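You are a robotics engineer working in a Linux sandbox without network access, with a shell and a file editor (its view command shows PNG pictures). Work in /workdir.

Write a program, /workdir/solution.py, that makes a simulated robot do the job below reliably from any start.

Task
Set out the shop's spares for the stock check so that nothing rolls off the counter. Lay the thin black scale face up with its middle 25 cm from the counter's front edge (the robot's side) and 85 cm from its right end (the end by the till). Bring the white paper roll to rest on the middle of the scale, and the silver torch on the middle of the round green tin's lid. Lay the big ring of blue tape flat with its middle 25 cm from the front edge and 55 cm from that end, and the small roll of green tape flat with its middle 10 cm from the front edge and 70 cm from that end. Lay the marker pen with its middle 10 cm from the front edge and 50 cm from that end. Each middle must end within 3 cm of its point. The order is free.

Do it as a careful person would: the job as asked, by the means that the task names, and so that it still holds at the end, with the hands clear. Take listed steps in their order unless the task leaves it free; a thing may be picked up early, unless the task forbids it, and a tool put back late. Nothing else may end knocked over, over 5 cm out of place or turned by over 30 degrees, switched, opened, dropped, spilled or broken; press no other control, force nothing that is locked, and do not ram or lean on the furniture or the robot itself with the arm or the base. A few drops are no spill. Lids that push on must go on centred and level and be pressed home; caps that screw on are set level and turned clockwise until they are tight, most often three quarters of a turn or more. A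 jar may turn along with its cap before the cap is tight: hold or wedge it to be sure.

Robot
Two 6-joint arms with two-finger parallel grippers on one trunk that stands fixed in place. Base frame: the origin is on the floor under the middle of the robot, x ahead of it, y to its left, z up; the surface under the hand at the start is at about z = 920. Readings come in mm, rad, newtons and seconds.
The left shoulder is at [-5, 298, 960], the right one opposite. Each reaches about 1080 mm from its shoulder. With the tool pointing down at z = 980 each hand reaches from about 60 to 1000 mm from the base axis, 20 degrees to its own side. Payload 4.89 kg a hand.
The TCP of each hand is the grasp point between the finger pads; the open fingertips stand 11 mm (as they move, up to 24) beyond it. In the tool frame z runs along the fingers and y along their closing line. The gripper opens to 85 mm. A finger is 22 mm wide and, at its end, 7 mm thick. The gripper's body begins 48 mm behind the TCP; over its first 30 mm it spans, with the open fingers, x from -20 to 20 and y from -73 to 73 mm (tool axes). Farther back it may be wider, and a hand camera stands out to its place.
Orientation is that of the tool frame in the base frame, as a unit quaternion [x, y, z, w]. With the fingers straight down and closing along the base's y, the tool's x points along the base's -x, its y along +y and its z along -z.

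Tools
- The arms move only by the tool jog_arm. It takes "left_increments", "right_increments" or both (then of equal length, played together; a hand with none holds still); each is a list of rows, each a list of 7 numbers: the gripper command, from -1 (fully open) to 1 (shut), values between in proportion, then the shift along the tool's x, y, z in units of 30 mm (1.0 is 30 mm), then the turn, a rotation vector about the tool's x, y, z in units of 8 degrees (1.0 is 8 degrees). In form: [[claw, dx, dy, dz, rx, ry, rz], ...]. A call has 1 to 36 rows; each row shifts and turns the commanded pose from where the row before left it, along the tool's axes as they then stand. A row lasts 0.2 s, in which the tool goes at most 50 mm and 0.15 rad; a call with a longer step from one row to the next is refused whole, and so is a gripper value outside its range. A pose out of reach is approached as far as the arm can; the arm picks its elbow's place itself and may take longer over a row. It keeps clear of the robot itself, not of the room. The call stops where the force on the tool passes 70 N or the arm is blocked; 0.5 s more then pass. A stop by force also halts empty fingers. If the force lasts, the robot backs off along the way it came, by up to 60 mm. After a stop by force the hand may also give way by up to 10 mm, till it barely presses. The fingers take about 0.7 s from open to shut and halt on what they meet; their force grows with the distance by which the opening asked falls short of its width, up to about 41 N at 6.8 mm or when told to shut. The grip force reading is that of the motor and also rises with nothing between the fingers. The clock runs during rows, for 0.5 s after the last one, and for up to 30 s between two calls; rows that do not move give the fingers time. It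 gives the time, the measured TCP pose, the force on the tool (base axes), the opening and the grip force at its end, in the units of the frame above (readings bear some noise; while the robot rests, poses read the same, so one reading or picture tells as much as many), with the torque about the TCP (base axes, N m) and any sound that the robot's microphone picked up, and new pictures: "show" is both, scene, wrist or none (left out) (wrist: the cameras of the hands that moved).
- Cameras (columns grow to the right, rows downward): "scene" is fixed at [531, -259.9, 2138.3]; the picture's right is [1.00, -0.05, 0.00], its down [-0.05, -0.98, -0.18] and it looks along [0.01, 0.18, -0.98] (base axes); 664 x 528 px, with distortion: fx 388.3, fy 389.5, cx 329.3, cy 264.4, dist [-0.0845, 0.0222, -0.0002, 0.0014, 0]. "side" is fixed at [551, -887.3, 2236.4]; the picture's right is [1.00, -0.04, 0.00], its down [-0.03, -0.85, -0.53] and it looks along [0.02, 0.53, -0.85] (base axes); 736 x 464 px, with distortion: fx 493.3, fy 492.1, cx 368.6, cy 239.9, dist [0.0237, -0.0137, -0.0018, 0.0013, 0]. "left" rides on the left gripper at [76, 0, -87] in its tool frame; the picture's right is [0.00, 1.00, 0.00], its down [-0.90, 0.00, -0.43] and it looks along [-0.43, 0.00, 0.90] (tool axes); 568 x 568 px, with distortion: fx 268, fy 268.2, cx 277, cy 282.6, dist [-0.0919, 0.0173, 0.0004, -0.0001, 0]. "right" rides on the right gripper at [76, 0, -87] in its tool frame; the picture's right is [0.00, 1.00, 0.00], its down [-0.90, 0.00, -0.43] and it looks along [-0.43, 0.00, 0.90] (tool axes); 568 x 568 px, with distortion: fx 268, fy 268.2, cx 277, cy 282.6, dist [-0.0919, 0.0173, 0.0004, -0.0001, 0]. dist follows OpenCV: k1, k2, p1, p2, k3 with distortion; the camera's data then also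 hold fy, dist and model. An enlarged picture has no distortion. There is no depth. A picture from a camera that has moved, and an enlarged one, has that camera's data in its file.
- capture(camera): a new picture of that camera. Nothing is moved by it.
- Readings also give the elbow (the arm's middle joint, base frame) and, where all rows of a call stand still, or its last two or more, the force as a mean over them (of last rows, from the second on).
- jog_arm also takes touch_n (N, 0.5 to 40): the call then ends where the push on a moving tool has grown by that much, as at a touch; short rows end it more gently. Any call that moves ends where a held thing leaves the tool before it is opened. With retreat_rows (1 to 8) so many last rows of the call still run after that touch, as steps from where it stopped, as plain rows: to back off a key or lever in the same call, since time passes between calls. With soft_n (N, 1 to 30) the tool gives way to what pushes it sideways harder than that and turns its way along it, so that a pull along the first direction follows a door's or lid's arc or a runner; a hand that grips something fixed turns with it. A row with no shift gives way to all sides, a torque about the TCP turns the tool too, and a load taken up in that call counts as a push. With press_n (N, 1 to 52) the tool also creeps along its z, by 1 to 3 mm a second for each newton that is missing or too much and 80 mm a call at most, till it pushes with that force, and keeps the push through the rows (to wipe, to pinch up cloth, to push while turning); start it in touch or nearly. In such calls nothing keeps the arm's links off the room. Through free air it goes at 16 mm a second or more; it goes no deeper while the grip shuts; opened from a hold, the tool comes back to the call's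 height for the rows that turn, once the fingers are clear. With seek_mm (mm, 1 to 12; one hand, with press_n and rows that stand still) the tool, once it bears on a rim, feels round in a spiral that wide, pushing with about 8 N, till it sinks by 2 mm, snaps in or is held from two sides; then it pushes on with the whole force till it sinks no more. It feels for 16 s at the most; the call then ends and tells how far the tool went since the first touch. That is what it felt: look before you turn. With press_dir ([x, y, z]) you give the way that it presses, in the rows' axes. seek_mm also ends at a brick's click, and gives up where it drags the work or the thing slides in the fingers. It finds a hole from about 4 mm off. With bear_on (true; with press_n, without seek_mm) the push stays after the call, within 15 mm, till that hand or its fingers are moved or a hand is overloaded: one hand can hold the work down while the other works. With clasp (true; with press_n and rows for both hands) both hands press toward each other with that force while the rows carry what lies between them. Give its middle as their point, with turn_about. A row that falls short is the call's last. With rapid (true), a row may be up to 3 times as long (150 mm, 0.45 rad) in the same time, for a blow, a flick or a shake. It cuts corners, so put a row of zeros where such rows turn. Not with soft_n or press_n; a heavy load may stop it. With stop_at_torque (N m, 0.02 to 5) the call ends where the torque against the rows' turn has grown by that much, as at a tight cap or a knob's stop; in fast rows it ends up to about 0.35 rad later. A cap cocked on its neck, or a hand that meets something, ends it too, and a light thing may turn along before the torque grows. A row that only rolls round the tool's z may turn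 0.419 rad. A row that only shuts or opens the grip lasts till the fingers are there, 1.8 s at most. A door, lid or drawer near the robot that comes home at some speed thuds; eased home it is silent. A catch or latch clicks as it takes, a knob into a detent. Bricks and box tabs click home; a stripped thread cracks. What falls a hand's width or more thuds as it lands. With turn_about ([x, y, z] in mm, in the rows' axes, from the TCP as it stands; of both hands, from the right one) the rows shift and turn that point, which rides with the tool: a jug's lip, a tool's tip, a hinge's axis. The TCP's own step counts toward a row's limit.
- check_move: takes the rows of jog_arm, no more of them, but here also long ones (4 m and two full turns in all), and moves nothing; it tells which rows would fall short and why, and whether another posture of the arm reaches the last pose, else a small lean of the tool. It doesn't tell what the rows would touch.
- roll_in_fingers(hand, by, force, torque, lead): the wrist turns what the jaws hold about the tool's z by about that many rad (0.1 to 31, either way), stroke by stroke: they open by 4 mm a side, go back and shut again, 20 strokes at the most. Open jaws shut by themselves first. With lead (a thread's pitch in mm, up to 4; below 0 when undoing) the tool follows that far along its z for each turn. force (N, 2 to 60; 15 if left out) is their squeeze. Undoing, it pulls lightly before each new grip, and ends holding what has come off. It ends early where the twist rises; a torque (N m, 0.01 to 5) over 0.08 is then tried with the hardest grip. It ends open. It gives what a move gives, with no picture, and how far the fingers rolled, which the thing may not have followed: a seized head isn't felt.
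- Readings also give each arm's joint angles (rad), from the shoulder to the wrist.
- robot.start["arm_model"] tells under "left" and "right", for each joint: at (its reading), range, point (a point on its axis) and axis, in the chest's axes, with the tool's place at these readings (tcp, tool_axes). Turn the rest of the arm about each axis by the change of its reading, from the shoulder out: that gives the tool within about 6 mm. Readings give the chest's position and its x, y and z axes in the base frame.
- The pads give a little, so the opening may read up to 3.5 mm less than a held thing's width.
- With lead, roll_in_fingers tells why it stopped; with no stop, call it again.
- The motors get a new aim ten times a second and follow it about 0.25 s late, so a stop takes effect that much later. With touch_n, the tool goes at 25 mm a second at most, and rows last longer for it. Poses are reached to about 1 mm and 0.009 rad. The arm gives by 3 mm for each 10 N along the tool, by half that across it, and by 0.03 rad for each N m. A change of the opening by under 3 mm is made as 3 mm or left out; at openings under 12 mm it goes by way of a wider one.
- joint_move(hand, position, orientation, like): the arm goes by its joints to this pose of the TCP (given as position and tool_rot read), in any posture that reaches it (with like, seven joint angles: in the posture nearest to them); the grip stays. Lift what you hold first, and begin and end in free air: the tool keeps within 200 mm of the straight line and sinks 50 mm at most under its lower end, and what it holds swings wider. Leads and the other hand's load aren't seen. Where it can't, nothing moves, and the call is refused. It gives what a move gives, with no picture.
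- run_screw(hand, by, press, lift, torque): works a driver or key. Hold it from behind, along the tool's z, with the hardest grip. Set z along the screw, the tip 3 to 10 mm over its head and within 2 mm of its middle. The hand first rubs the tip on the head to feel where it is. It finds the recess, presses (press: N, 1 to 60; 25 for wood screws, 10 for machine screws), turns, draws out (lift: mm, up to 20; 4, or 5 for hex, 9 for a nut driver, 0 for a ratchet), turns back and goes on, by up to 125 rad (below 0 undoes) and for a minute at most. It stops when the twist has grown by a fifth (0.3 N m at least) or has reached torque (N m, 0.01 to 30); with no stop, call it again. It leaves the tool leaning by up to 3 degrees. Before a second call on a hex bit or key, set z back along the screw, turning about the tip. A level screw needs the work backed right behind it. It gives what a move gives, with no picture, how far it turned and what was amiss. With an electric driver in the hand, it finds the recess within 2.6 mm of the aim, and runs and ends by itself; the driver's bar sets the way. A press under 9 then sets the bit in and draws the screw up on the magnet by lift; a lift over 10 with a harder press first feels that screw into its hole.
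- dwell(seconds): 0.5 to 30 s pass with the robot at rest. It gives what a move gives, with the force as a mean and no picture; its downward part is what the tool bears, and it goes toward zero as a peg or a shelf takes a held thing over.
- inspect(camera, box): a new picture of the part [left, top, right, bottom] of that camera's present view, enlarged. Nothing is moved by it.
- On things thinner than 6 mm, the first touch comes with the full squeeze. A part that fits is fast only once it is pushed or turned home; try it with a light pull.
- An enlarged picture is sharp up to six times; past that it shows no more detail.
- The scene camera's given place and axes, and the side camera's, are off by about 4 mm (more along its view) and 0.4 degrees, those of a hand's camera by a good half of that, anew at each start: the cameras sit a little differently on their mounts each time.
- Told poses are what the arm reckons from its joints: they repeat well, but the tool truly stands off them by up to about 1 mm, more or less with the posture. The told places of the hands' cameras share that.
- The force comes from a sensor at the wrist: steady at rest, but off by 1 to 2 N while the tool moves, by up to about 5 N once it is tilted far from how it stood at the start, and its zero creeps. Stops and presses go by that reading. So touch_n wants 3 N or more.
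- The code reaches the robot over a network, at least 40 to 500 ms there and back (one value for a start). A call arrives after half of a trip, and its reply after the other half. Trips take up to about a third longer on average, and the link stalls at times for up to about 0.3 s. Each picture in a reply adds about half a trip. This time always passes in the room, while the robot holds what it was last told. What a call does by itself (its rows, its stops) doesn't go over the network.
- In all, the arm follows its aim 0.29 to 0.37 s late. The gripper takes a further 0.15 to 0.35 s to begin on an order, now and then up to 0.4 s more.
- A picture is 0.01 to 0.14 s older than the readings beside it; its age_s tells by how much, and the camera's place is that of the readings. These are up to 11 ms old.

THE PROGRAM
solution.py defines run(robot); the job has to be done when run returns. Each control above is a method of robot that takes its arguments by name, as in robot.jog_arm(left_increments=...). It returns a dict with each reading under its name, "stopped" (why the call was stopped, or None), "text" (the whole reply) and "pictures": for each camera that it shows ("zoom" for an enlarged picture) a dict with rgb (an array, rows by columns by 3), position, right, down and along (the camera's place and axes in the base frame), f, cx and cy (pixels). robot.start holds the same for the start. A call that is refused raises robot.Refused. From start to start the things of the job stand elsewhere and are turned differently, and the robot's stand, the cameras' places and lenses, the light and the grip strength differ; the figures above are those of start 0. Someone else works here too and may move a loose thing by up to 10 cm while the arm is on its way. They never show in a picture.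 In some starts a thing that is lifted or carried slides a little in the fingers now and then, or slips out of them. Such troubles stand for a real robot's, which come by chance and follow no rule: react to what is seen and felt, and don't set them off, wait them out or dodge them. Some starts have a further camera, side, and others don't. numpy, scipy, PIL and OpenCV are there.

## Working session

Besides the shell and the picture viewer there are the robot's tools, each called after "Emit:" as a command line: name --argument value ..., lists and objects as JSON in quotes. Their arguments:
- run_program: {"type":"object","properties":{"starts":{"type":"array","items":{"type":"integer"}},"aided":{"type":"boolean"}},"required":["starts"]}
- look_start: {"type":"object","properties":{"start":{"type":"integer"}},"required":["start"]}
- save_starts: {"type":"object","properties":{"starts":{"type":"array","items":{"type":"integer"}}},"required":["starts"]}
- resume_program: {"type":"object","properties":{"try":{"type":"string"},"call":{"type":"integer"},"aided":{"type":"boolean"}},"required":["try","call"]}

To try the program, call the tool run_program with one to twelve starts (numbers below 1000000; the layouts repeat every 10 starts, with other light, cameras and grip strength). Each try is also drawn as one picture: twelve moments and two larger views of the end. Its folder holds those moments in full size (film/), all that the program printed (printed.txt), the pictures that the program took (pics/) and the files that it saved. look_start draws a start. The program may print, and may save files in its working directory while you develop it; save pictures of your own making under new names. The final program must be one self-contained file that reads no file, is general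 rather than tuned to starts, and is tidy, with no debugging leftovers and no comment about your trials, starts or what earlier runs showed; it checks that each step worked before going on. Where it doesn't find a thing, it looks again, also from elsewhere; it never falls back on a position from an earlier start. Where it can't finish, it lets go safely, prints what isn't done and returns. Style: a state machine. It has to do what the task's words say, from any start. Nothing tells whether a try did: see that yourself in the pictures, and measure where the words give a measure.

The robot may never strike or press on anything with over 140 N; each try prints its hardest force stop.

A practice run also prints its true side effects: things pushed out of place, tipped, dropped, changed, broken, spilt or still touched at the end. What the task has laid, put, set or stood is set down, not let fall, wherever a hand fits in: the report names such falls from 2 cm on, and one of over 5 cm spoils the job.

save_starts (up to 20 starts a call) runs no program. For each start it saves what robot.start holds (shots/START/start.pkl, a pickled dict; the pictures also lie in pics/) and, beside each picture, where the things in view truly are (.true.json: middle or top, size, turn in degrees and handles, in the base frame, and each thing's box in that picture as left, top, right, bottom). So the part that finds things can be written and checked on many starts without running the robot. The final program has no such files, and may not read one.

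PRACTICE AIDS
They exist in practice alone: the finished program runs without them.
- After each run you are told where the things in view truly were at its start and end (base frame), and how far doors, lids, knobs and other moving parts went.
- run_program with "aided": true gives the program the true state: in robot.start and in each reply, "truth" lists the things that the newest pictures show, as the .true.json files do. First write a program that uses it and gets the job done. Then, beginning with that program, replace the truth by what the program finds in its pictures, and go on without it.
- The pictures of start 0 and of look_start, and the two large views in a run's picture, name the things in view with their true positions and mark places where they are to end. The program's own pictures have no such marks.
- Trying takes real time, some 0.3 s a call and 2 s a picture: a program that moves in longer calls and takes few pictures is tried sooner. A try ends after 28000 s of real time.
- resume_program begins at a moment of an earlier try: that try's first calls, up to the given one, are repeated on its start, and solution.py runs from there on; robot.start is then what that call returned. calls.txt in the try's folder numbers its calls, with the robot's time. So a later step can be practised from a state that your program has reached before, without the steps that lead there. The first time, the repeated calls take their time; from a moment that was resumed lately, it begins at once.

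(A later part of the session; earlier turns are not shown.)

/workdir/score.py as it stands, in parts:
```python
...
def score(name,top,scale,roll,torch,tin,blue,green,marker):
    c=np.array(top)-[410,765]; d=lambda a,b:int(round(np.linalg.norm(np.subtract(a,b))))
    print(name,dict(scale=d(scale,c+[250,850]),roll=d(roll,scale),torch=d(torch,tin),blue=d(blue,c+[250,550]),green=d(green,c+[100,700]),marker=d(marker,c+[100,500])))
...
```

Emit:
run_program --starts '[1310,2421,3532,4643,5754,6865,7976,8087,9198,10209,11314,12426]'

```text
start 1310: the program ran to its end; ended at 314 s after 200 calls; force stops 0; side effects: none; picture: runs/017_start1310/film.png
truly, at the start (base frame, mm): kitchen scale middle [596.0, 65.0, 929.0], turned -90.0 degrees; packing counter top [840.0, 25.0, 920.0], turned -90.0 degrees; till roll middle [781.0, -73.0, 953.0], turned 145.0 degrees; torch middle [473.0, 270.0, 942.0], turned -90.0 degrees; tin of butter cookies middle [718.0, 376.0, 959.0], turned -41.0 degrees; masking tape middle [643.0, -385.0, 932.0], turned -121.0 degrees; insulating tape middle [525.0, -130.0, 929.0], turned 166.0 degrees; marker pen middle [681.0, -556.0, 929.0], turned -90.0 degrees; kitchen scale tare button middle [510.0, 10.0, 939.0], slid to -0.0 (shut 0.0, open 2.0); cleaning drawer middle [542.0, -420.0, 828.0], slid to 0.0 (shut 0.0, open 250.0); stationery drawer middle [542.0, 35.0, 828.0], slid to 0.0 (shut 0.0, open 250.0); mug middle [830.0, -338.0, 967.0], turned -90.0 degrees; flask cup middle [900.0, -530.0, 1152.0], turned -70.0 degrees
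truly, at the end (base frame, mm): kitchen scale middle [678.0, 108.0, 929.0], turned -90.0 degrees; packing counter top [840.0, 25.0, 920.0], turned -90.0 degrees; till roll middle [676.0, 108.0, 971.0], turned 145.0 degrees; torch middle [719.0, 379.0, 1020.0], turned -90.0 degrees; tin of butter cookies middle [718.0, 376.0, 959.0], turned -41.0 degrees; masking tape middle [678.0, -190.0, 932.0], turned -122.0 degrees; insulating tape middle [530.0, -39.0, 929.0], turned 166.0 degrees; marker pen middle [527.0, -241.0, 929.0], turned -89.0 degrees
truly, parts that move: kitchen scale tare button slides from 0 (shut) to 2 (open) mm: -0 at the start, -0 to -0 on the way, -0 at the end; cleaning drawer slides from 0 (shut) to 250 (open) mm: 0 at the start, 0 to 0 on the way, 0 at the end; stationery drawer slides from 0 (shut) to 250 (open) mm: 0 at the start, 0 to 0 on the way, 0 at the end; spares drawer slides from 0 (shut) to 250 (open) mm: 0 at the start, 0 to 0 on the way, 0 at the end; stapler arm turns from 0 (shut) to 9 (open) degrees: -0 at the start, -0 to -0 on the way, -0 at the end
Done: all six things were seen on their points.

start 2421: the program ran to its end; ended at 368 s after 200 calls; force stops 0; side effects: none; picture: runs/017_start2421/film.png
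truly, at the start (base frame, mm): kitchen scale middle [588.0, -46.0, 929.0], turned -90.0 degrees; packing counter top [840.0, -25.0, 920.0], turned -90.0 degrees; till roll middle [664.0, -234.0, 953.0], turned 106.0 degrees; torch middle [484.0, 173.0, 942.0], turned -90.0 degrees; tin of butter cookies middle [760.0, 607.0, 959.0], turned 101.0 degrees; masking tape middle [569.0, -444.0, 932.0], turned 6.0 degrees; insulating tape middle [546.0, -273.0, 929.0], turned -9.0 degrees; marker pen middle [507.0, -698.0, 929.0], turned -90.0 degrees; kitchen scale tare button middle [502.0, -101.0, 939.0], slid to -0.0 (shut 0.0, open 2.0); stationery drawer middle [542.0, -15.0, 828.0], slid to 0.0 (shut 0.0, open 250.0)
truly, at the end (base frame, mm): kitchen scale middle [682.0, 59.0, 929.0], turned -90.0 degrees; packing counter top [840.0, -25.0, 920.0], turned -90.0 degrees; till roll middle [684.0, 57.0, 971.0], turned 106.0 degrees; torch middle [762.0, 611.0, 1020.0], turned -90.0 degrees; tin of butter cookies middle [760.0, 607.0, 959.0], turned 101.0 degrees; masking tape middle [681.0, -240.0, 932.0], turned 6.0 degrees; insulating tape middle [531.0, -89.0, 929.0], turned -9.0 degrees; marker pen middle [528.0, -292.0, 929.0], turned -91.0 degrees
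truly, parts that move: kitchen scale tare button slides from 0 (shut) to 2 (open) mm: -0 at the start, -0 to -0 on the way, -0 at the end; stationery drawer slides from 0 (shut) to 250 (open) mm: 0 at the start, 0 to 0 on the way, 0 at the end; cleaning drawer slides from 0 (shut) to 250 (open) mm: 0 at the start, 0 to 0 on the way, 0 at the end; spares drawer slides from 0 (shut) to 250 (open) mm: 0 at the start, 0 to 0 on the way, 0 at the end; stapler arm turns from 0 (shut) to 9 (open) degrees: -0 at the start, -0 to -0 on the way, -0 at the end
Done: all six things were seen on their points.

start 3532: the program ran to its end; ended at 288 s after 200 calls; force stops 0; side effects: none; picture: runs/017_start3532/film.png
truly, at the start (base frame, mm): kitchen scale middle [589.0, 198.0, 929.0], turned -90.0 degrees; packing counter top [890.0, -25.0, 920.0], turned -90.0 degrees; till roll middle [712.0, -154.0, 953.0], turned -91.0 degrees; torch middle [528.0, 493.0, 942.0], turned -90.0 degrees; tin of butter cookies middle [781.0, 580.0, 959.0], turned -97.0 degrees; masking tape middle [682.0, -490.0, 932.0], turned 131.0 degrees; insulating tape middle [587.0, -252.0, 929.0], turned -167.0 degrees; marker pen middle [715.0, -662.0, 929.0], turned -90.0 degrees; kitchen scale tare button middle [503.0, 143.0, 939.0], slid to -0.0 (shut 0.0, open 2.0); stationery drawer middle [592.0, -15.0, 828.0], slid to 0.0 (shut 0.0, open 250.0)
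truly, at the end (base frame, mm): kitchen scale middle [729.0, 64.0, 929.0], turned -90.0 degrees; packing counter top [890.0, -25.0, 920.0], turned -90.0 degrees; till roll middle [732.0, 65.0, 971.0], turned -91.0 degrees; torch middle [783.0, 581.0, 1020.0], turned -91.0 degrees; tin of butter cookies middle [781.0, 580.0, 959.0], turned -97.0 degrees; masking tape middle [730.0, -235.0, 932.0], turned 132.0 degrees; insulating tape middle [580.0, -87.0, 929.0], turned -166.0 degrees; marker pen middle [580.0, -287.0, 929.0], turned -89.0 degrees
truly, parts that move: kitchen scale tare button slides from 0 (shut) to 2 (open) mm: -0 at the start, -0 to -0 on the way, -0 at the end; stationery drawer slides from 0 (shut) to 250 (open) mm: 0 at the start, 0 to 0 on the way, 0 at the end; cleaning drawer slides from 0 (shut) to 250 (open) mm: 0 at the start, 0 to 0 on the way, 0 at the end; spares drawer slides from 0 (shut) to 250 (open) mm: 0 at the start, 0 to 0 on the way, 0 at the end; stapler arm turns from 0 (shut) to 9 (open) degrees: -0 at the start, -0 to -0 on the way, -0 at the end; till one key slides from 0 (shut) to 2 (open) mm: -0 at the start, -0 to -0 on the way, -0 at the end
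Done: all six things were seen on their points.

start 4643: the program ran to its end; ended at 427 s after 216 calls; force stops 0; side effects: none; picture: runs/017_start4643/film.png
truly, at the start (base frame, mm): kitchen scale middle [704.0, 193.0, 929.0], turned -90.0 degrees; packing counter top [890.0, -25.0, 920.0], turned -90.0 degrees; till roll middle [838.0, -181.0, 953.0], turned 108.0 degrees; torch middle [543.0, 171.0, 942.0], turned -90.0 degrees; tin of butter cookies middle [751.0, 620.0, 959.0], turned 89.0 degrees; masking tape middle [693.0, -304.0, 932.0], turned 32.0 degrees; insulating tape middle [570.0, -199.0, 929.0], turned 85.0 degrees; marker pen middle [515.0, -462.0, 929.0], turned -90.0 degrees; kitchen scale tare button middle [618.0, 138.0, 939.0], slid to -0.0 (shut 0.0, open 2.0); spares drawer middle [592.0, 440.0, 828.0], slid to 0.0 (shut 0.0, open 250.0); stationery drawer middle [592.0, -15.0, 828.0], slid to 0.0 (shut 0.0, open 250.0)
truly, at the end (base frame, mm): kitchen scale middle [726.0, 67.0, 929.0], turned -91.0 degrees; packing counter top [890.0, -25.0, 920.0], turned -90.0 degrees; till roll middle [729.0, 67.0, 971.0], turned 108.0 degrees; torch middle [751.0, 624.0, 1020.0], turned -90.0 degrees; tin of butter cookies middle [751.0, 620.0, 959.0], turned 89.0 degrees; masking tape middle [730.0, -235.0, 932.0], turned 31.0 degrees; insulating tape middle [582.0, -84.0, 929.0], turned 86.0 degrees; marker pen middle [578.0, -289.0, 929.0], turned -90.0 degrees
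truly, parts that move: kitchen scale tare button slides from 0 (shut) to 2 (open) mm: -0 at the start, -0 to -0 on the way, -0 at the end; spares drawer slides from 0 (shut) to 250 (open) mm: 0 at the start, 0 to 0 on the way, 0 at the end; stationery drawer slides from 0 (shut) to 250 (open) mm: 0 at the start, 0 to 0 on the way, 0 at the end; cleaning drawer slides from 0 (shut) to 250 (open) mm: 0 at the start, 0 to 0 on the way, 0 at the end; stapler arm turns from 0 (shut) to 9 (open) degrees: -0 at the start, -0 to -0 on the way, -0 at the end
GRASP: the fingers met something on their way down to the blue tape
Done: all six things were seen on their points.

start 5754: the program ran to its end; ended at 295 s after 200 calls; force stops 0; side effects: none; picture: runs/017_start5754/film.png
truly, at the start (base frame, mm): kitchen scale middle [806.0, 46.0, 929.0], turned -90.0 degrees; packing counter top [890.0, -75.0, 920.0], turned -90.0 degrees; till roll middle [756.0, -261.0, 953.0], turned 134.0 degrees; torch middle [606.0, 345.0, 942.0], turned -90.0 degrees; tin of butter cookies middle [776.0, 386.0, 959.0], turned 63.0 degrees; masking tape middle [696.0, -430.0, 932.0], turned -95.0 degrees; insulating tape middle [573.0, -293.0, 929.0], turned -70.0 degrees; marker pen middle [781.0, -579.0, 929.0], turned -90.0 degrees
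truly, at the end (base frame, mm): kitchen scale middle [732.0, 14.0, 929.0], turned -89.0 degrees; packing counter top [890.0, -75.0, 920.0], turned -90.0 degrees; till roll middle [733.0, 17.0, 971.0], turned 134.0 degrees; torch middle [778.0, 385.0, 1020.0], turned -135.0 degrees; tin of butter cookies middle [776.0, 386.0, 959.0], turned 63.0 degrees; masking tape middle [731.0, -287.0, 932.0], turned -93.0 degrees; insulating tape middle [577.0, -137.0, 929.0], turned -72.0 degrees; marker pen middle [579.0, -334.0, 929.0], turned -90.0 degrees
truly, parts that move: cleaning drawer slides from 0 (shut) to 250 (open) mm: 0 at the start, 0 to 0 on the way, 0 at the end; spares drawer slides from 0 (shut) to 250 (open) mm: 0 at the start, 0 to 0 on the way, 0 at the end; kitchen scale tare button slides from 0 (shut) to 2 (open) mm: -0 at the start, -0 to -0 on the way, -0 at the end; stationery drawer slides from 0 (shut) to 250 (open) mm: 0 at the start, 0 to 0 on the way, 0 at the end; stapler arm turns from 0 (shut) to 9 (open) degrees: -0 at the start, -0 to -0 on the way, -0 at the end
Done: all six things were seen on their points.

start 6865: the program ran to its end; ended at 334 s after 221 calls; force stops 0; side effects: none; picture: runs/017_start6865/film.png
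truly, at the start (base frame, mm): kitchen scale middle [630.0, 52.0, 929.0], turned -90.0 degrees; packing counter top [890.0, 25.0, 920.0], turned -90.0 degrees; till roll middle [833.0, -115.0, 953.0], turned -92.0 degrees; torch middle [670.0, 416.0, 942.0], turned -90.0 degrees; tin of butter cookies middle [851.0, 546.0, 959.0], turned 70.0 degrees; masking tape middle [688.0, -444.0, 932.0], turned -125.0 degrees; insulating tape middle [574.0, -193.0, 929.0], turned -162.0 degrees; marker pen middle [577.0, -412.0, 929.0], turned -90.0 degrees; kitchen scale tare button middle [544.0, -3.0, 939.0], slid to -0.0 (shut 0.0, open 2.0)
truly, at the end (base frame, mm): kitchen scale middle [729.0, 110.0, 929.0], turned -90.0 degrees; packing counter top [890.0, 25.0, 920.0], turned -90.0 degrees; till roll middle [732.0, 110.0, 971.0], turned -92.0 degrees; torch middle [852.0, 552.0, 1020.0], turned -90.0 degrees; tin of butter cookies middle [851.0, 546.0, 959.0], turned 70.0 degrees; masking tape middle [731.0, -188.0, 932.0], turned -126.0 degrees; insulating tape middle [582.0, -38.0, 929.0], turned -163.0 degrees; marker pen middle [580.0, -239.0, 929.0], turned -91.0 degrees
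truly, parts that move: kitchen scale tare button slides from 0 (shut) to 2 (open) mm: -0 at the start, -0 to -0 on the way, -0 at the end; cleaning drawer slides from 0 (shut) to 250 (open) mm: 0 at the start, 0 to 0 on the way, 0 at the end; spares drawer slides from 0 (shut) to 250 (open) mm: 0 at the start, 0 to 0 on the way, 0 at the end; stationery drawer slides from 0 (shut) to 250 (open) mm: 0 at the start, 0 to 0 on the way, 0 at the end; stapler arm turns from 0 (shut) to 9 (open) degrees: -0 at the start, -0 to -0 on the way, -0 at the end
PUSH: the scale was hard to push
Done: all six things were seen on their points.

start 7976: the program ran to its end; ended at 333 s after 220 calls; force stops 0; side effects: none; picture: runs/017_start7976/film.png
truly, at the start (base frame, mm): kitchen scale middle [643.0, -235.0, 929.0], turned -90.0 degrees; packing counter top [890.0, -75.0, 920.0], turned -90.0 degrees; till roll middle [830.0, -241.0, 953.0], turned -8.0 degrees; torch middle [548.0, 249.0, 942.0], turned -90.0 degrees; tin of butter cookies middle [762.0, 310.0, 959.0], turned 162.0 degrees; masking tape middle [671.0, -546.0, 932.0], turned 92.0 degrees; insulating tape middle [549.0, -375.0, 929.0], turned -13.0 degrees; marker pen middle [773.0, -488.0, 929.0], turned -90.0 degrees; kitchen scale tare button middle [557.0, -290.0, 939.0], slid to -0.0 (shut 0.0, open 2.0); cleaning drawer middle [592.0, -520.0, 828.0], slid to 0.0 (shut 0.0, open 250.0)
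truly, at the end (base frame, mm): kitchen scale middle [729.0, 15.0, 929.0], turned -90.0 degrees; packing counter top [890.0, -75.0, 920.0], turned -90.0 degrees; till roll middle [735.0, 20.0, 971.0], turned 22.0 degrees; torch middle [761.0, 313.0, 1020.0], turned -75.0 degrees; tin of butter cookies middle [762.0, 310.0, 959.0], turned 162.0 degrees; masking tape middle [733.0, -282.0, 932.0], turned 92.0 degrees; insulating tape middle [586.0, -132.0, 929.0], turned -13.0 degrees; marker pen middle [581.0, -333.0, 929.0], turned -90.0 degrees
truly, parts that move: kitchen scale tare button slides from 0 (shut) to 2 (open) mm: -0 at the start, -0 to -0 on the way, -0 at the end; cleaning drawer slides from 0 (shut) to 250 (open) mm: 0 at the start, 0 to 0 on the way, 0 at the end; spares drawer slides from 0 (shut) to 250 (open) mm: 0 at the start, 0 to 0 on the way, 0 at the end; stationery drawer slides from 0 (shut) to 250 (open) mm: 0 at the start, 0 to 0 on the way, 0 at the end; stapler arm turns from 0 (shut) to 9 (open) degrees: -0 at the start, -0 to -0 on the way, -0 at the end
CARRY: stopped in row 12 (left hand): the held thing left the tool; the commanded pose is now the measured one
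PUSH: the scale was hard to push
Done: all six things were seen on their points.

start 8087: the program ran to its end; ended at 276 s after 200 calls; force stops 0; side effects: none; picture: runs/017_start8087/film.png
truly, at the start (base frame, mm): kitchen scale middle [682.0, -54.0, 929.0], turned -90.0 degrees; packing counter top [890.0, -25.0, 920.0], turned -90.0 degrees; till roll middle [877.0, -144.0, 953.0], turned -18.0 degrees; torch middle [647.0, 361.0, 942.0], turned -90.0 degrees; tin of butter cookies middle [824.0, 436.0, 959.0], turned -176.0 degrees; masking tape middle [689.0, -362.0, 932.0], turned 174.0 degrees; insulating tape middle [570.0, -212.0, 929.0], turned -19.0 degrees; marker pen middle [576.0, -452.0, 929.0], turned -90.0 degrees; kitchen scale tare button middle [596.0, -109.0, 939.0], slid to -0.0 (shut 0.0, open 2.0); mug middle [880.0, -388.0, 967.0], turned -90.0 degrees; cleaning drawer middle [592.0, -470.0, 828.0], slid to 0.0 (shut 0.0, open 250.0); flask cup middle [950.0, -580.0, 1152.0], turned -70.0 degrees
truly, at the end (base frame, mm): kitchen scale middle [731.0, 61.0, 929.0], turned -91.0 degrees; packing counter top [890.0, -25.0, 920.0], turned -90.0 degrees; till roll middle [731.0, 61.0, 971.0], turned 12.0 degrees; torch middle [826.0, 441.0, 1020.0], turned -90.0 degrees; tin of butter cookies middle [824.0, 436.0, 959.0], turned -176.0 degrees; masking tape middle [731.0, -239.0, 932.0], turned 174.0 degrees; insulating tape middle [581.0, -87.0, 929.0], turned -20.0 degrees; marker pen middle [579.0, -289.0, 929.0], turned -90.0 degrees
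truly, parts that move: kitchen scale tare button slides from 0 (shut) to 2 (open) mm: -0 at the start, -0 to -0 on the way, -0 at the end; cleaning drawer slides from 0 (shut) to 250 (open) mm: 0 at the start, 0 to 0 on the way, 0 at the end; spares drawer slides from 0 (shut) to 250 (open) mm: 0 at the start, 0 to 0 on the way, 0 at the end; stationery drawer slides from 0 (shut) to 250 (open) mm: 0 at the start, 0 to 0 on the way, 0 at the end; stapler arm turns from 0 (shut) to 9 (open) degrees: -0 at the start, -0 to -0 on the way, -0 at the end
Done: all six things were seen on their points.

start 9198: the program ran to its end; ended at 313 s after 201 calls; force stops 0; side effects: none; picture: runs/017_start9198/film.png
truly, at the start (base frame, mm): kitchen scale middle [552.0, -131.0, 929.0], turned -90.0 degrees; packing counter top [840.0, -25.0, 920.0], turned -90.0 degrees; till roll middle [750.0, -203.0, 953.0], turned 93.0 degrees; torch middle [559.0, 307.0, 942.0], turned -90.0 degrees; tin of butter cookies middle [773.0, 315.0, 959.0], turned 92.0 degrees; masking tape middle [664.0, -423.0, 932.0], turned 161.0 degrees; insulating tape middle [547.0, -297.0, 929.0], turned -8.0 degrees; marker pen middle [590.0, -664.0, 929.0], turned -90.0 degrees; kitchen scale tare button middle [466.0, -186.0, 939.0], slid to -0.0 (shut 0.0, open 2.0); cleaning drawer middle [542.0, -470.0, 828.0], slid to 0.0 (shut 0.0, open 250.0)
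truly, at the end (base frame, mm): kitchen scale middle [678.0, 65.0, 929.0], turned -90.0 degrees; packing counter top [840.0, -25.0, 920.0], turned -90.0 degrees; till roll middle [680.0, 65.0, 971.0], turned 93.0 degrees; torch middle [776.0, 316.0, 1020.0], turned -90.0 degrees; tin of butter cookies middle [773.0, 315.0, 959.0], turned 92.0 degrees; masking tape middle [682.0, -236.0, 932.0], turned 162.0 degrees; insulating tape middle [531.0, -86.0, 929.0], turned -8.0 degrees; marker pen middle [531.0, -288.0, 929.0], turned -90.0 degrees
truly, parts that move: kitchen scale tare button slides from 0 (shut) to 2 (open) mm: -0 at the start, -0 to -0 on the way, -0 at the end; cleaning drawer slides from 0 (shut) to 250 (open) mm: 0 at the start, 0 to 0 on the way, 0 at the end; spares drawer slides from 0 (shut) to 250 (open) mm: 0 at the start, 0 to 0 on the way, 0 at the end; stationery drawer slides from 0 (shut) to 250 (open) mm: 0 at the start, 0 to 0 on the way, 0 at the end; stapler arm turns from 0 (shut) to 9 (open) degrees: -0 at the start, -0 to -0 on the way, -0 at the end
Done: all six things were seen on their points.

start 10209: the program ran to its end; ended at 369 s after 214 calls; force stops 0; side effects: none; picture: runs/017_start10209/film.png
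truly, at the start (base frame, mm): kitchen scale middle [762.0, -66.0, 929.0], turned -90.0 degrees; packing counter top [940.0, -25.0, 920.0], turned -90.0 degrees; till roll middle [936.0, -212.0, 953.0], turned -142.0 degrees; torch middle [580.0, 504.0, 942.0], turned -90.0 degrees; tin of butter cookies middle [877.0, 565.0, 959.0], turned -4.0 degrees; masking tape middle [733.0, -548.0, 932.0], turned 117.0 degrees; insulating tape middle [655.0, -303.0, 929.0], turned 87.0 degrees; marker pen middle [569.0, -676.0, 929.0], turned -90.0 degrees; kitchen scale tare button middle [676.0, -121.0, 939.0], slid to -0.0 (shut 0.0, open 2.0); stationery drawer middle [642.0, -15.0, 828.0], slid to 0.0 (shut 0.0, open 250.0); cleaning drawer middle [642.0, -470.0, 828.0], slid to 0.0 (shut 0.0, open 250.0)
truly, at the end (base frame, mm): kitchen scale middle [780.0, 62.0, 929.0], turned -90.0 degrees; packing counter top [940.0, -25.0, 920.0], turned -90.0 degrees; till roll middle [780.0, 60.0, 971.0], turned -141.0 degrees; torch middle [878.0, 567.0, 1020.0], turned -90.0 degrees; tin of butter cookies middle [877.0, 565.0, 959.0], turned -4.0 degrees; masking tape middle [781.0, -238.0, 932.0], turned 118.0 degrees; insulating tape middle [629.0, -89.0, 929.0], turned 93.0 degrees; marker pen middle [630.0, -290.0, 929.0], turned -91.0 degrees
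truly, parts that move: kitchen scale tare button slides from 0 (shut) to 2 (open) mm: -0 at the start, -0 to -0 on the way, -0 at the end; stationery drawer slides from 0 (shut) to 250 (open) mm: 0 at the start, 0 to 0 on the way, 0 at the end; cleaning drawer slides from 0 (shut) to 250 (open) mm: 0 at the start, 0 to 0 on the way, 0 at the end; spares drawer slides from 0 (shut) to 250 (open) mm: 0 at the start, 0 to 0 on the way, 0 at the end; stapler arm turns from 0 (shut) to 9 (open) degrees: -0 at the start, -0 to -0 on the way, -0 at the end
APPROACH: the green tape is not where it was
Done: all six things were seen on their points.

start 11314: the program ran to its end; ended at 395 s after 214 calls; force stops 0; side effects: none; picture: runs/017_start11314/film.png
truly, at the start (base frame, mm): kitchen scale middle [806.0, 46.0, 929.0], turned -90.0 degrees; packing counter top [890.0, -75.0, 920.0], turned -90.0 degrees; till roll middle [756.0, -261.0, 953.0], turned 134.0 degrees; torch middle [606.0, 345.0, 942.0], turned -90.0 degrees; tin of butter cookies middle [776.0, 386.0, 959.0], turned 63.0 degrees; masking tape middle [696.0, -430.0, 932.0], turned -95.0 degrees; insulating tape middle [573.0, -293.0, 929.0], turned -70.0 degrees; marker pen middle [781.0, -579.0, 929.0], turned -90.0 degrees
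truly, at the end (base frame, mm): kitchen scale middle [736.0, 12.0, 929.0], turned -90.0 degrees; packing counter top [890.0, -75.0, 920.0], turned -90.0 degrees; till roll middle [736.0, 11.0, 971.0], turned 134.0 degrees; torch middle [774.0, 389.0, 1020.0], turned -43.0 degrees; tin of butter cookies middle [776.0, 386.0, 959.0], turned 63.0 degrees; masking tape middle [733.0, -290.0, 932.0], turned -94.0 degrees; insulating tape middle [583.0, -138.0, 929.0], turned -70.0 degrees; marker pen middle [582.0, -339.0, 929.0], turned -90.0 degrees
truly, parts that move: cleaning drawer slides from 0 (shut) to 250 (open) mm: 0 at the start, 0 to 0 on the way, 0 at the end; spares drawer slides from 0 (shut) to 250 (open) mm: 0 at the start, 0 to 0 on the way, 0 at the end; kitchen scale tare button slides from 0 (shut) to 2 (open) mm: -0 at the start, -0 to -0 on the way, -0 at the end; stationery drawer slides from 0 (shut) to 250 (open) mm: 0 at the start, 0 to 0 on the way, 0 at the end; stapler arm turns from 0 (shut) to 9 (open) degrees: -0 at the start, -0 to -0 on the way, -0 at the end
APPROACH: the torch is not where it was
Done: all six things were seen on their points.

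start 12426: the program ran to its end; ended at 337 s after 215 calls; force stops 0; side effects: none; picture: runs/017_start12426/film.png
truly, at the start (base frame, mm): kitchen scale middle [643.0, -235.0, 929.0], turned -90.0 degrees; packing counter top [890.0, -75.0, 920.0], turned -90.0 degrees; till roll middle [830.0, -241.0, 953.0], turned -8.0 degrees; torch middle [548.0, 249.0, 942.0], turned -90.0 degrees; tin of butter cookies middle [762.0, 310.0, 959.0], turned 162.0 degrees; masking tape middle [671.0, -546.0, 932.0], turned 92.0 degrees; insulating tape middle [549.0, -375.0, 929.0], turned -13.0 degrees; marker pen middle [773.0, -488.0, 929.0], turned -90.0 degrees; kitchen scale tare button middle [557.0, -290.0, 939.0], slid to -0.0 (shut 0.0, open 2.0); stationery drawer middle [592.0, -65.0, 828.0], slid to 0.0 (shut 0.0, open 250.0); cleaning drawer middle [592.0, -520.0, 828.0], slid to 0.0 (shut 0.0, open 250.0)
truly, at the end (base frame, mm): kitchen scale middle [730.0, 17.0, 929.0], turned -91.0 degrees; packing counter top [890.0, -75.0, 920.0], turned -90.0 degrees; till roll middle [733.0, 18.0, 971.0], turned 22.0 degrees; torch middle [762.0, 310.0, 1020.0], turned -90.0 degrees; tin of butter cookies middle [762.0, 310.0, 959.0], turned 162.0 degrees; masking tape middle [731.0, -284.0, 932.0], turned 92.0 degrees; insulating tape middle [581.0, -134.0, 929.0], turned -13.0 degrees; marker pen middle [579.0, -338.0, 929.0], turned -90.0 degrees
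truly, parts that move: kitchen scale tare button slides from 0 (shut) to 2 (open) mm: -0 at the start, -0 to -0 on the way, -0 at the end; stationery drawer slides from 0 (shut) to 250 (open) mm: 0 at the start, 0 to 0 on the way, 0 at the end; cleaning drawer slides from 0 (shut) to 250 (open) mm: 0 at the start, 0 to 0 on the way, 0 at the end; spares drawer slides from 0 (shut) to 250 (open) mm: 0 at the start, 0 to 0 on the way, 0 at the end; stapler arm turns from 0 (shut) to 9 (open) degrees: -0 at the start, -0 to -0 on the way, -0 at the end
APPROACH: the scale is not where it was
Done: all six things were seen on their points.
```

```bash
cd /workdir; md5sum solution.py final_a.py runs/017_start1310/solution.py runs/016_start200/solution.py; python - <<'EOF'
from score import score
score(1310,(840,25),(678,108),(676,108),(719,379),(718,376),(678,-190),(530,-39),(527,-241))
score(2421,(840,-25),(682,59),(684,57),(762,611),(760,607),(681,-240),(531,-89),(528,-292))
score(3532,(890,-25),(729,64),(732,65),(783,581),(781,580),(730,-235),(580,-87),(580,-287))
score(4643,(890,-25),(726,67),(729,67),(751,624),(751,620),(730,-235),(582,-84),(578,-289))
score(5754,(890,-75),(732,14),(733,17),(778,385),(776,386),(731,-287),(577,-137),(579,-334))
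score(6865,(890,25),(729,110),(732,110),(852,552),(851,546),(731,-188),(582,-38),(580,-239))
score(7976,(890,-75),(729,15),(735,20),(761,313),(762,310),(733,-282),(586,-132),(581,-333))
score(8087,(890,-25),(731,61),(731,61),(826,441),(824,436),(731,-239),(581,-87),(579,-289))
score(9198,(840,-25),(678,65),(680,65),(776,316),(773,315),(682,-236),(531,-86),(531,-288))
score(10209,(940,-25),(780,62),(780,60),(878,567),(877,565),(781,-238),(629,-89),(630,-290))
score(11314,(890,-75),(736,12),(736,11),(774,389),(776,386),(733,-290),(583,-138),(582,-339))
score(12426,(890,-75),(730,17),(733,18),(762,310),(762,310),(731,-284),(581,-134),(579,-338))
EOF
grep -v "^Done" runs/01[67]_*/printed.txt | cut -c1-150; grep -n -i -E "truth|open\(|pickle|start [0-9]|trial|debug|hack" solution.py; tail -4 solution.py
```

```text
d876b0b97c37223cd23db2a6b603347e  solution.py
d876b0b97c37223cd23db2a6b603347e  final_a.py
d876b0b97c37223cd23db2a6b603347e  runs/017_start1310/solution.py
d876b0b97c37223cd23db2a6b603347e  runs/016_start200/solution.py
1310 {'scale': 3, 'roll': 2, 'torch': 3, 'blue': 2, 'green': 1, 'marker': 3}
2421 {'scale': 2, 'roll': 3, 'torch': 4, 'blue': 1, 'green': 1, 'marker': 3}
3532 {'scale': 4, 'roll': 3, 'torch': 2, 'blue': 5, 'green': 3, 'marker': 3}
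4643 {'scale': 8, 'roll': 3, 'torch': 4, 'blue': 5, 'green': 6, 'marker': 2}
5754 {'scale': 4, 'roll': 3, 'torch': 2, 'blue': 3, 'green': 4, 'marker': 6}
6865 {'scale': 1, 'roll': 3, 'torch': 6, 'blue': 2, 'green': 3, 'marker': 1}
7976 {'scale': 5, 'roll': 8, 'torch': 3, 'blue': 9, 'green': 10, 'marker': 7}
8087 {'scale': 1, 'roll': 0, 'torch': 5, 'blue': 1, 'green': 3, 'marker': 1}
9198 {'scale': 5, 'roll': 2, 'torch': 3, 'blue': 4, 'green': 4, 'marker': 2}
10209 {'scale': 2, 'roll': 2, 'torch': 2, 'blue': 2, 'green': 1, 'marker': 0}
11314 {'scale': 6, 'roll': 1, 'torch': 4, 'blue': 3, 'green': 4, 'marker': 2}
12426 {'scale': 7, 'roll': 3, 'torch': 0, 'blue': 6, 'green': 6, 'marker': 2}
runs/016_start200/printed.txt:PUSH: the scale was hard to push
runs/016_start202/printed.txt:PUSH: the scale was hard to push
runs/016_start205/printed.txt:PUSH: the scale was hard to push
runs/016_start205/printed.txt:PUSH: the scale was hard to push
runs/016_start209/printed.txt:PUSH: the scale is not where it was
runs/017_start10209/printed.txt:APPROACH: the green tape is not where it was
runs/017_start11314/printed.txt:APPROACH: the torch is not where it was
runs/017_start12426/printed.txt:APPROACH: the scale is not where it was
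runs/017_start4643/printed.txt:GRASP: the fingers met something on their way down to the blue tape
runs/017_start6865/printed.txt:PUSH: the scale was hard to push
runs/017_start7976/printed.txt:CARRY: stopped in row 12 (left hand): the held thing left the tool; the commanded pose is now the measured one
runs/017_start7976/printed.txt:PUSH: the scale was hard to push


def run(robot):
    Job(robot).run()
```

View /workdir/runs/017_start7976/film.png

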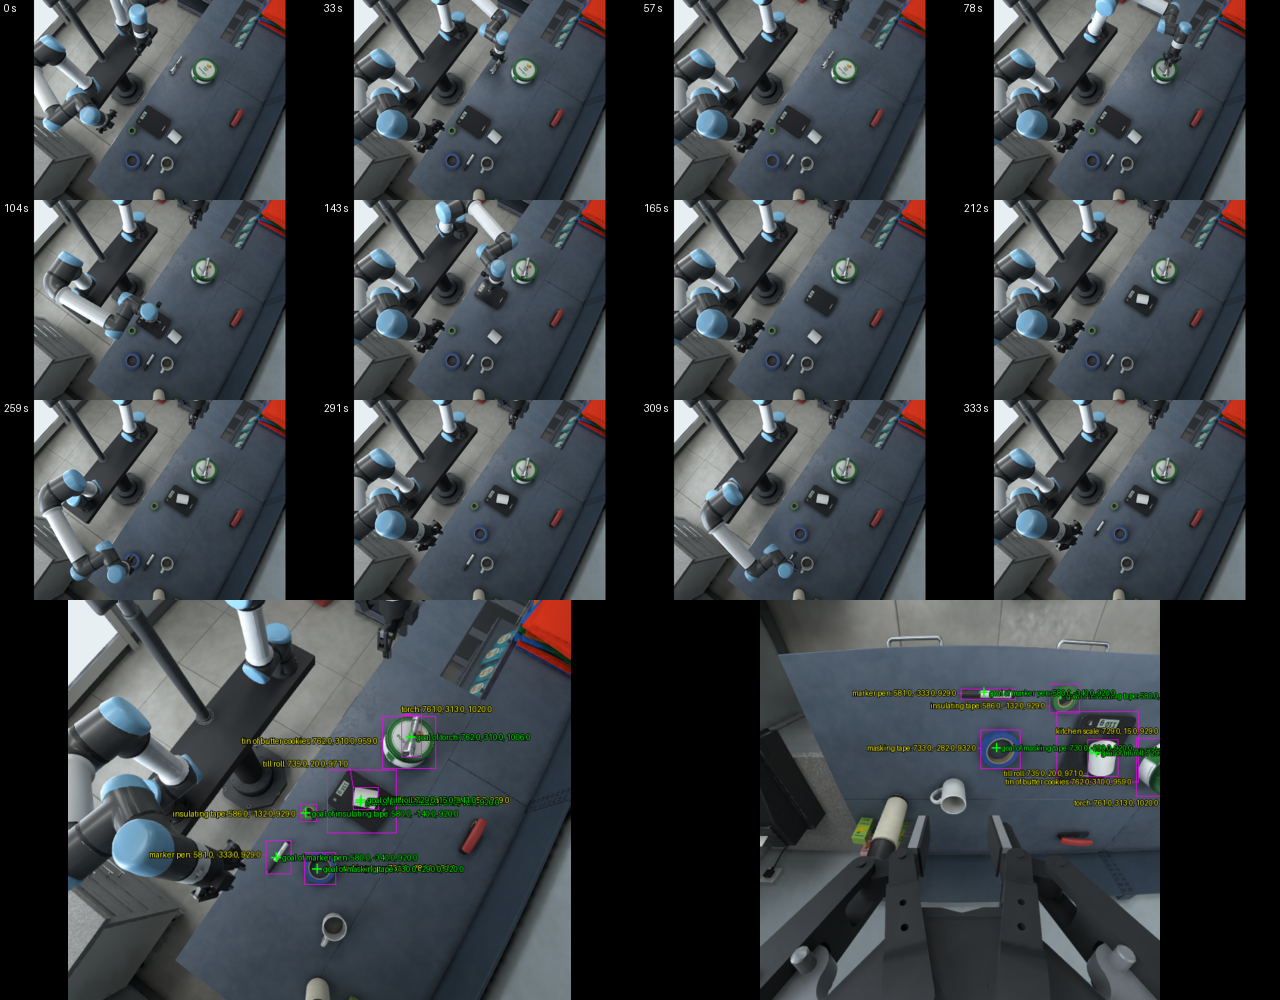

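View /workdir/runs/017_start4643/film.png

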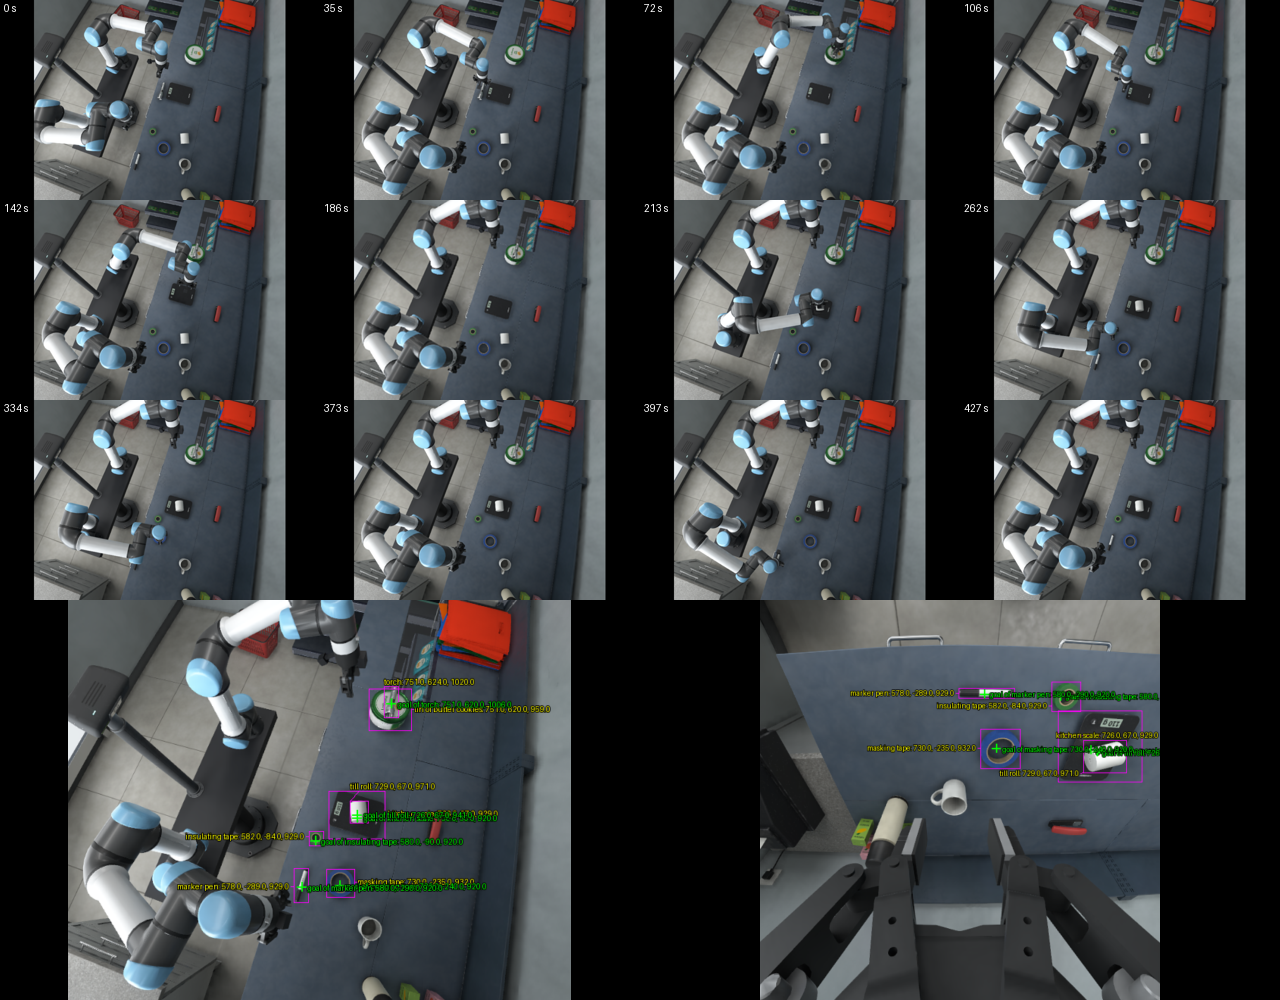

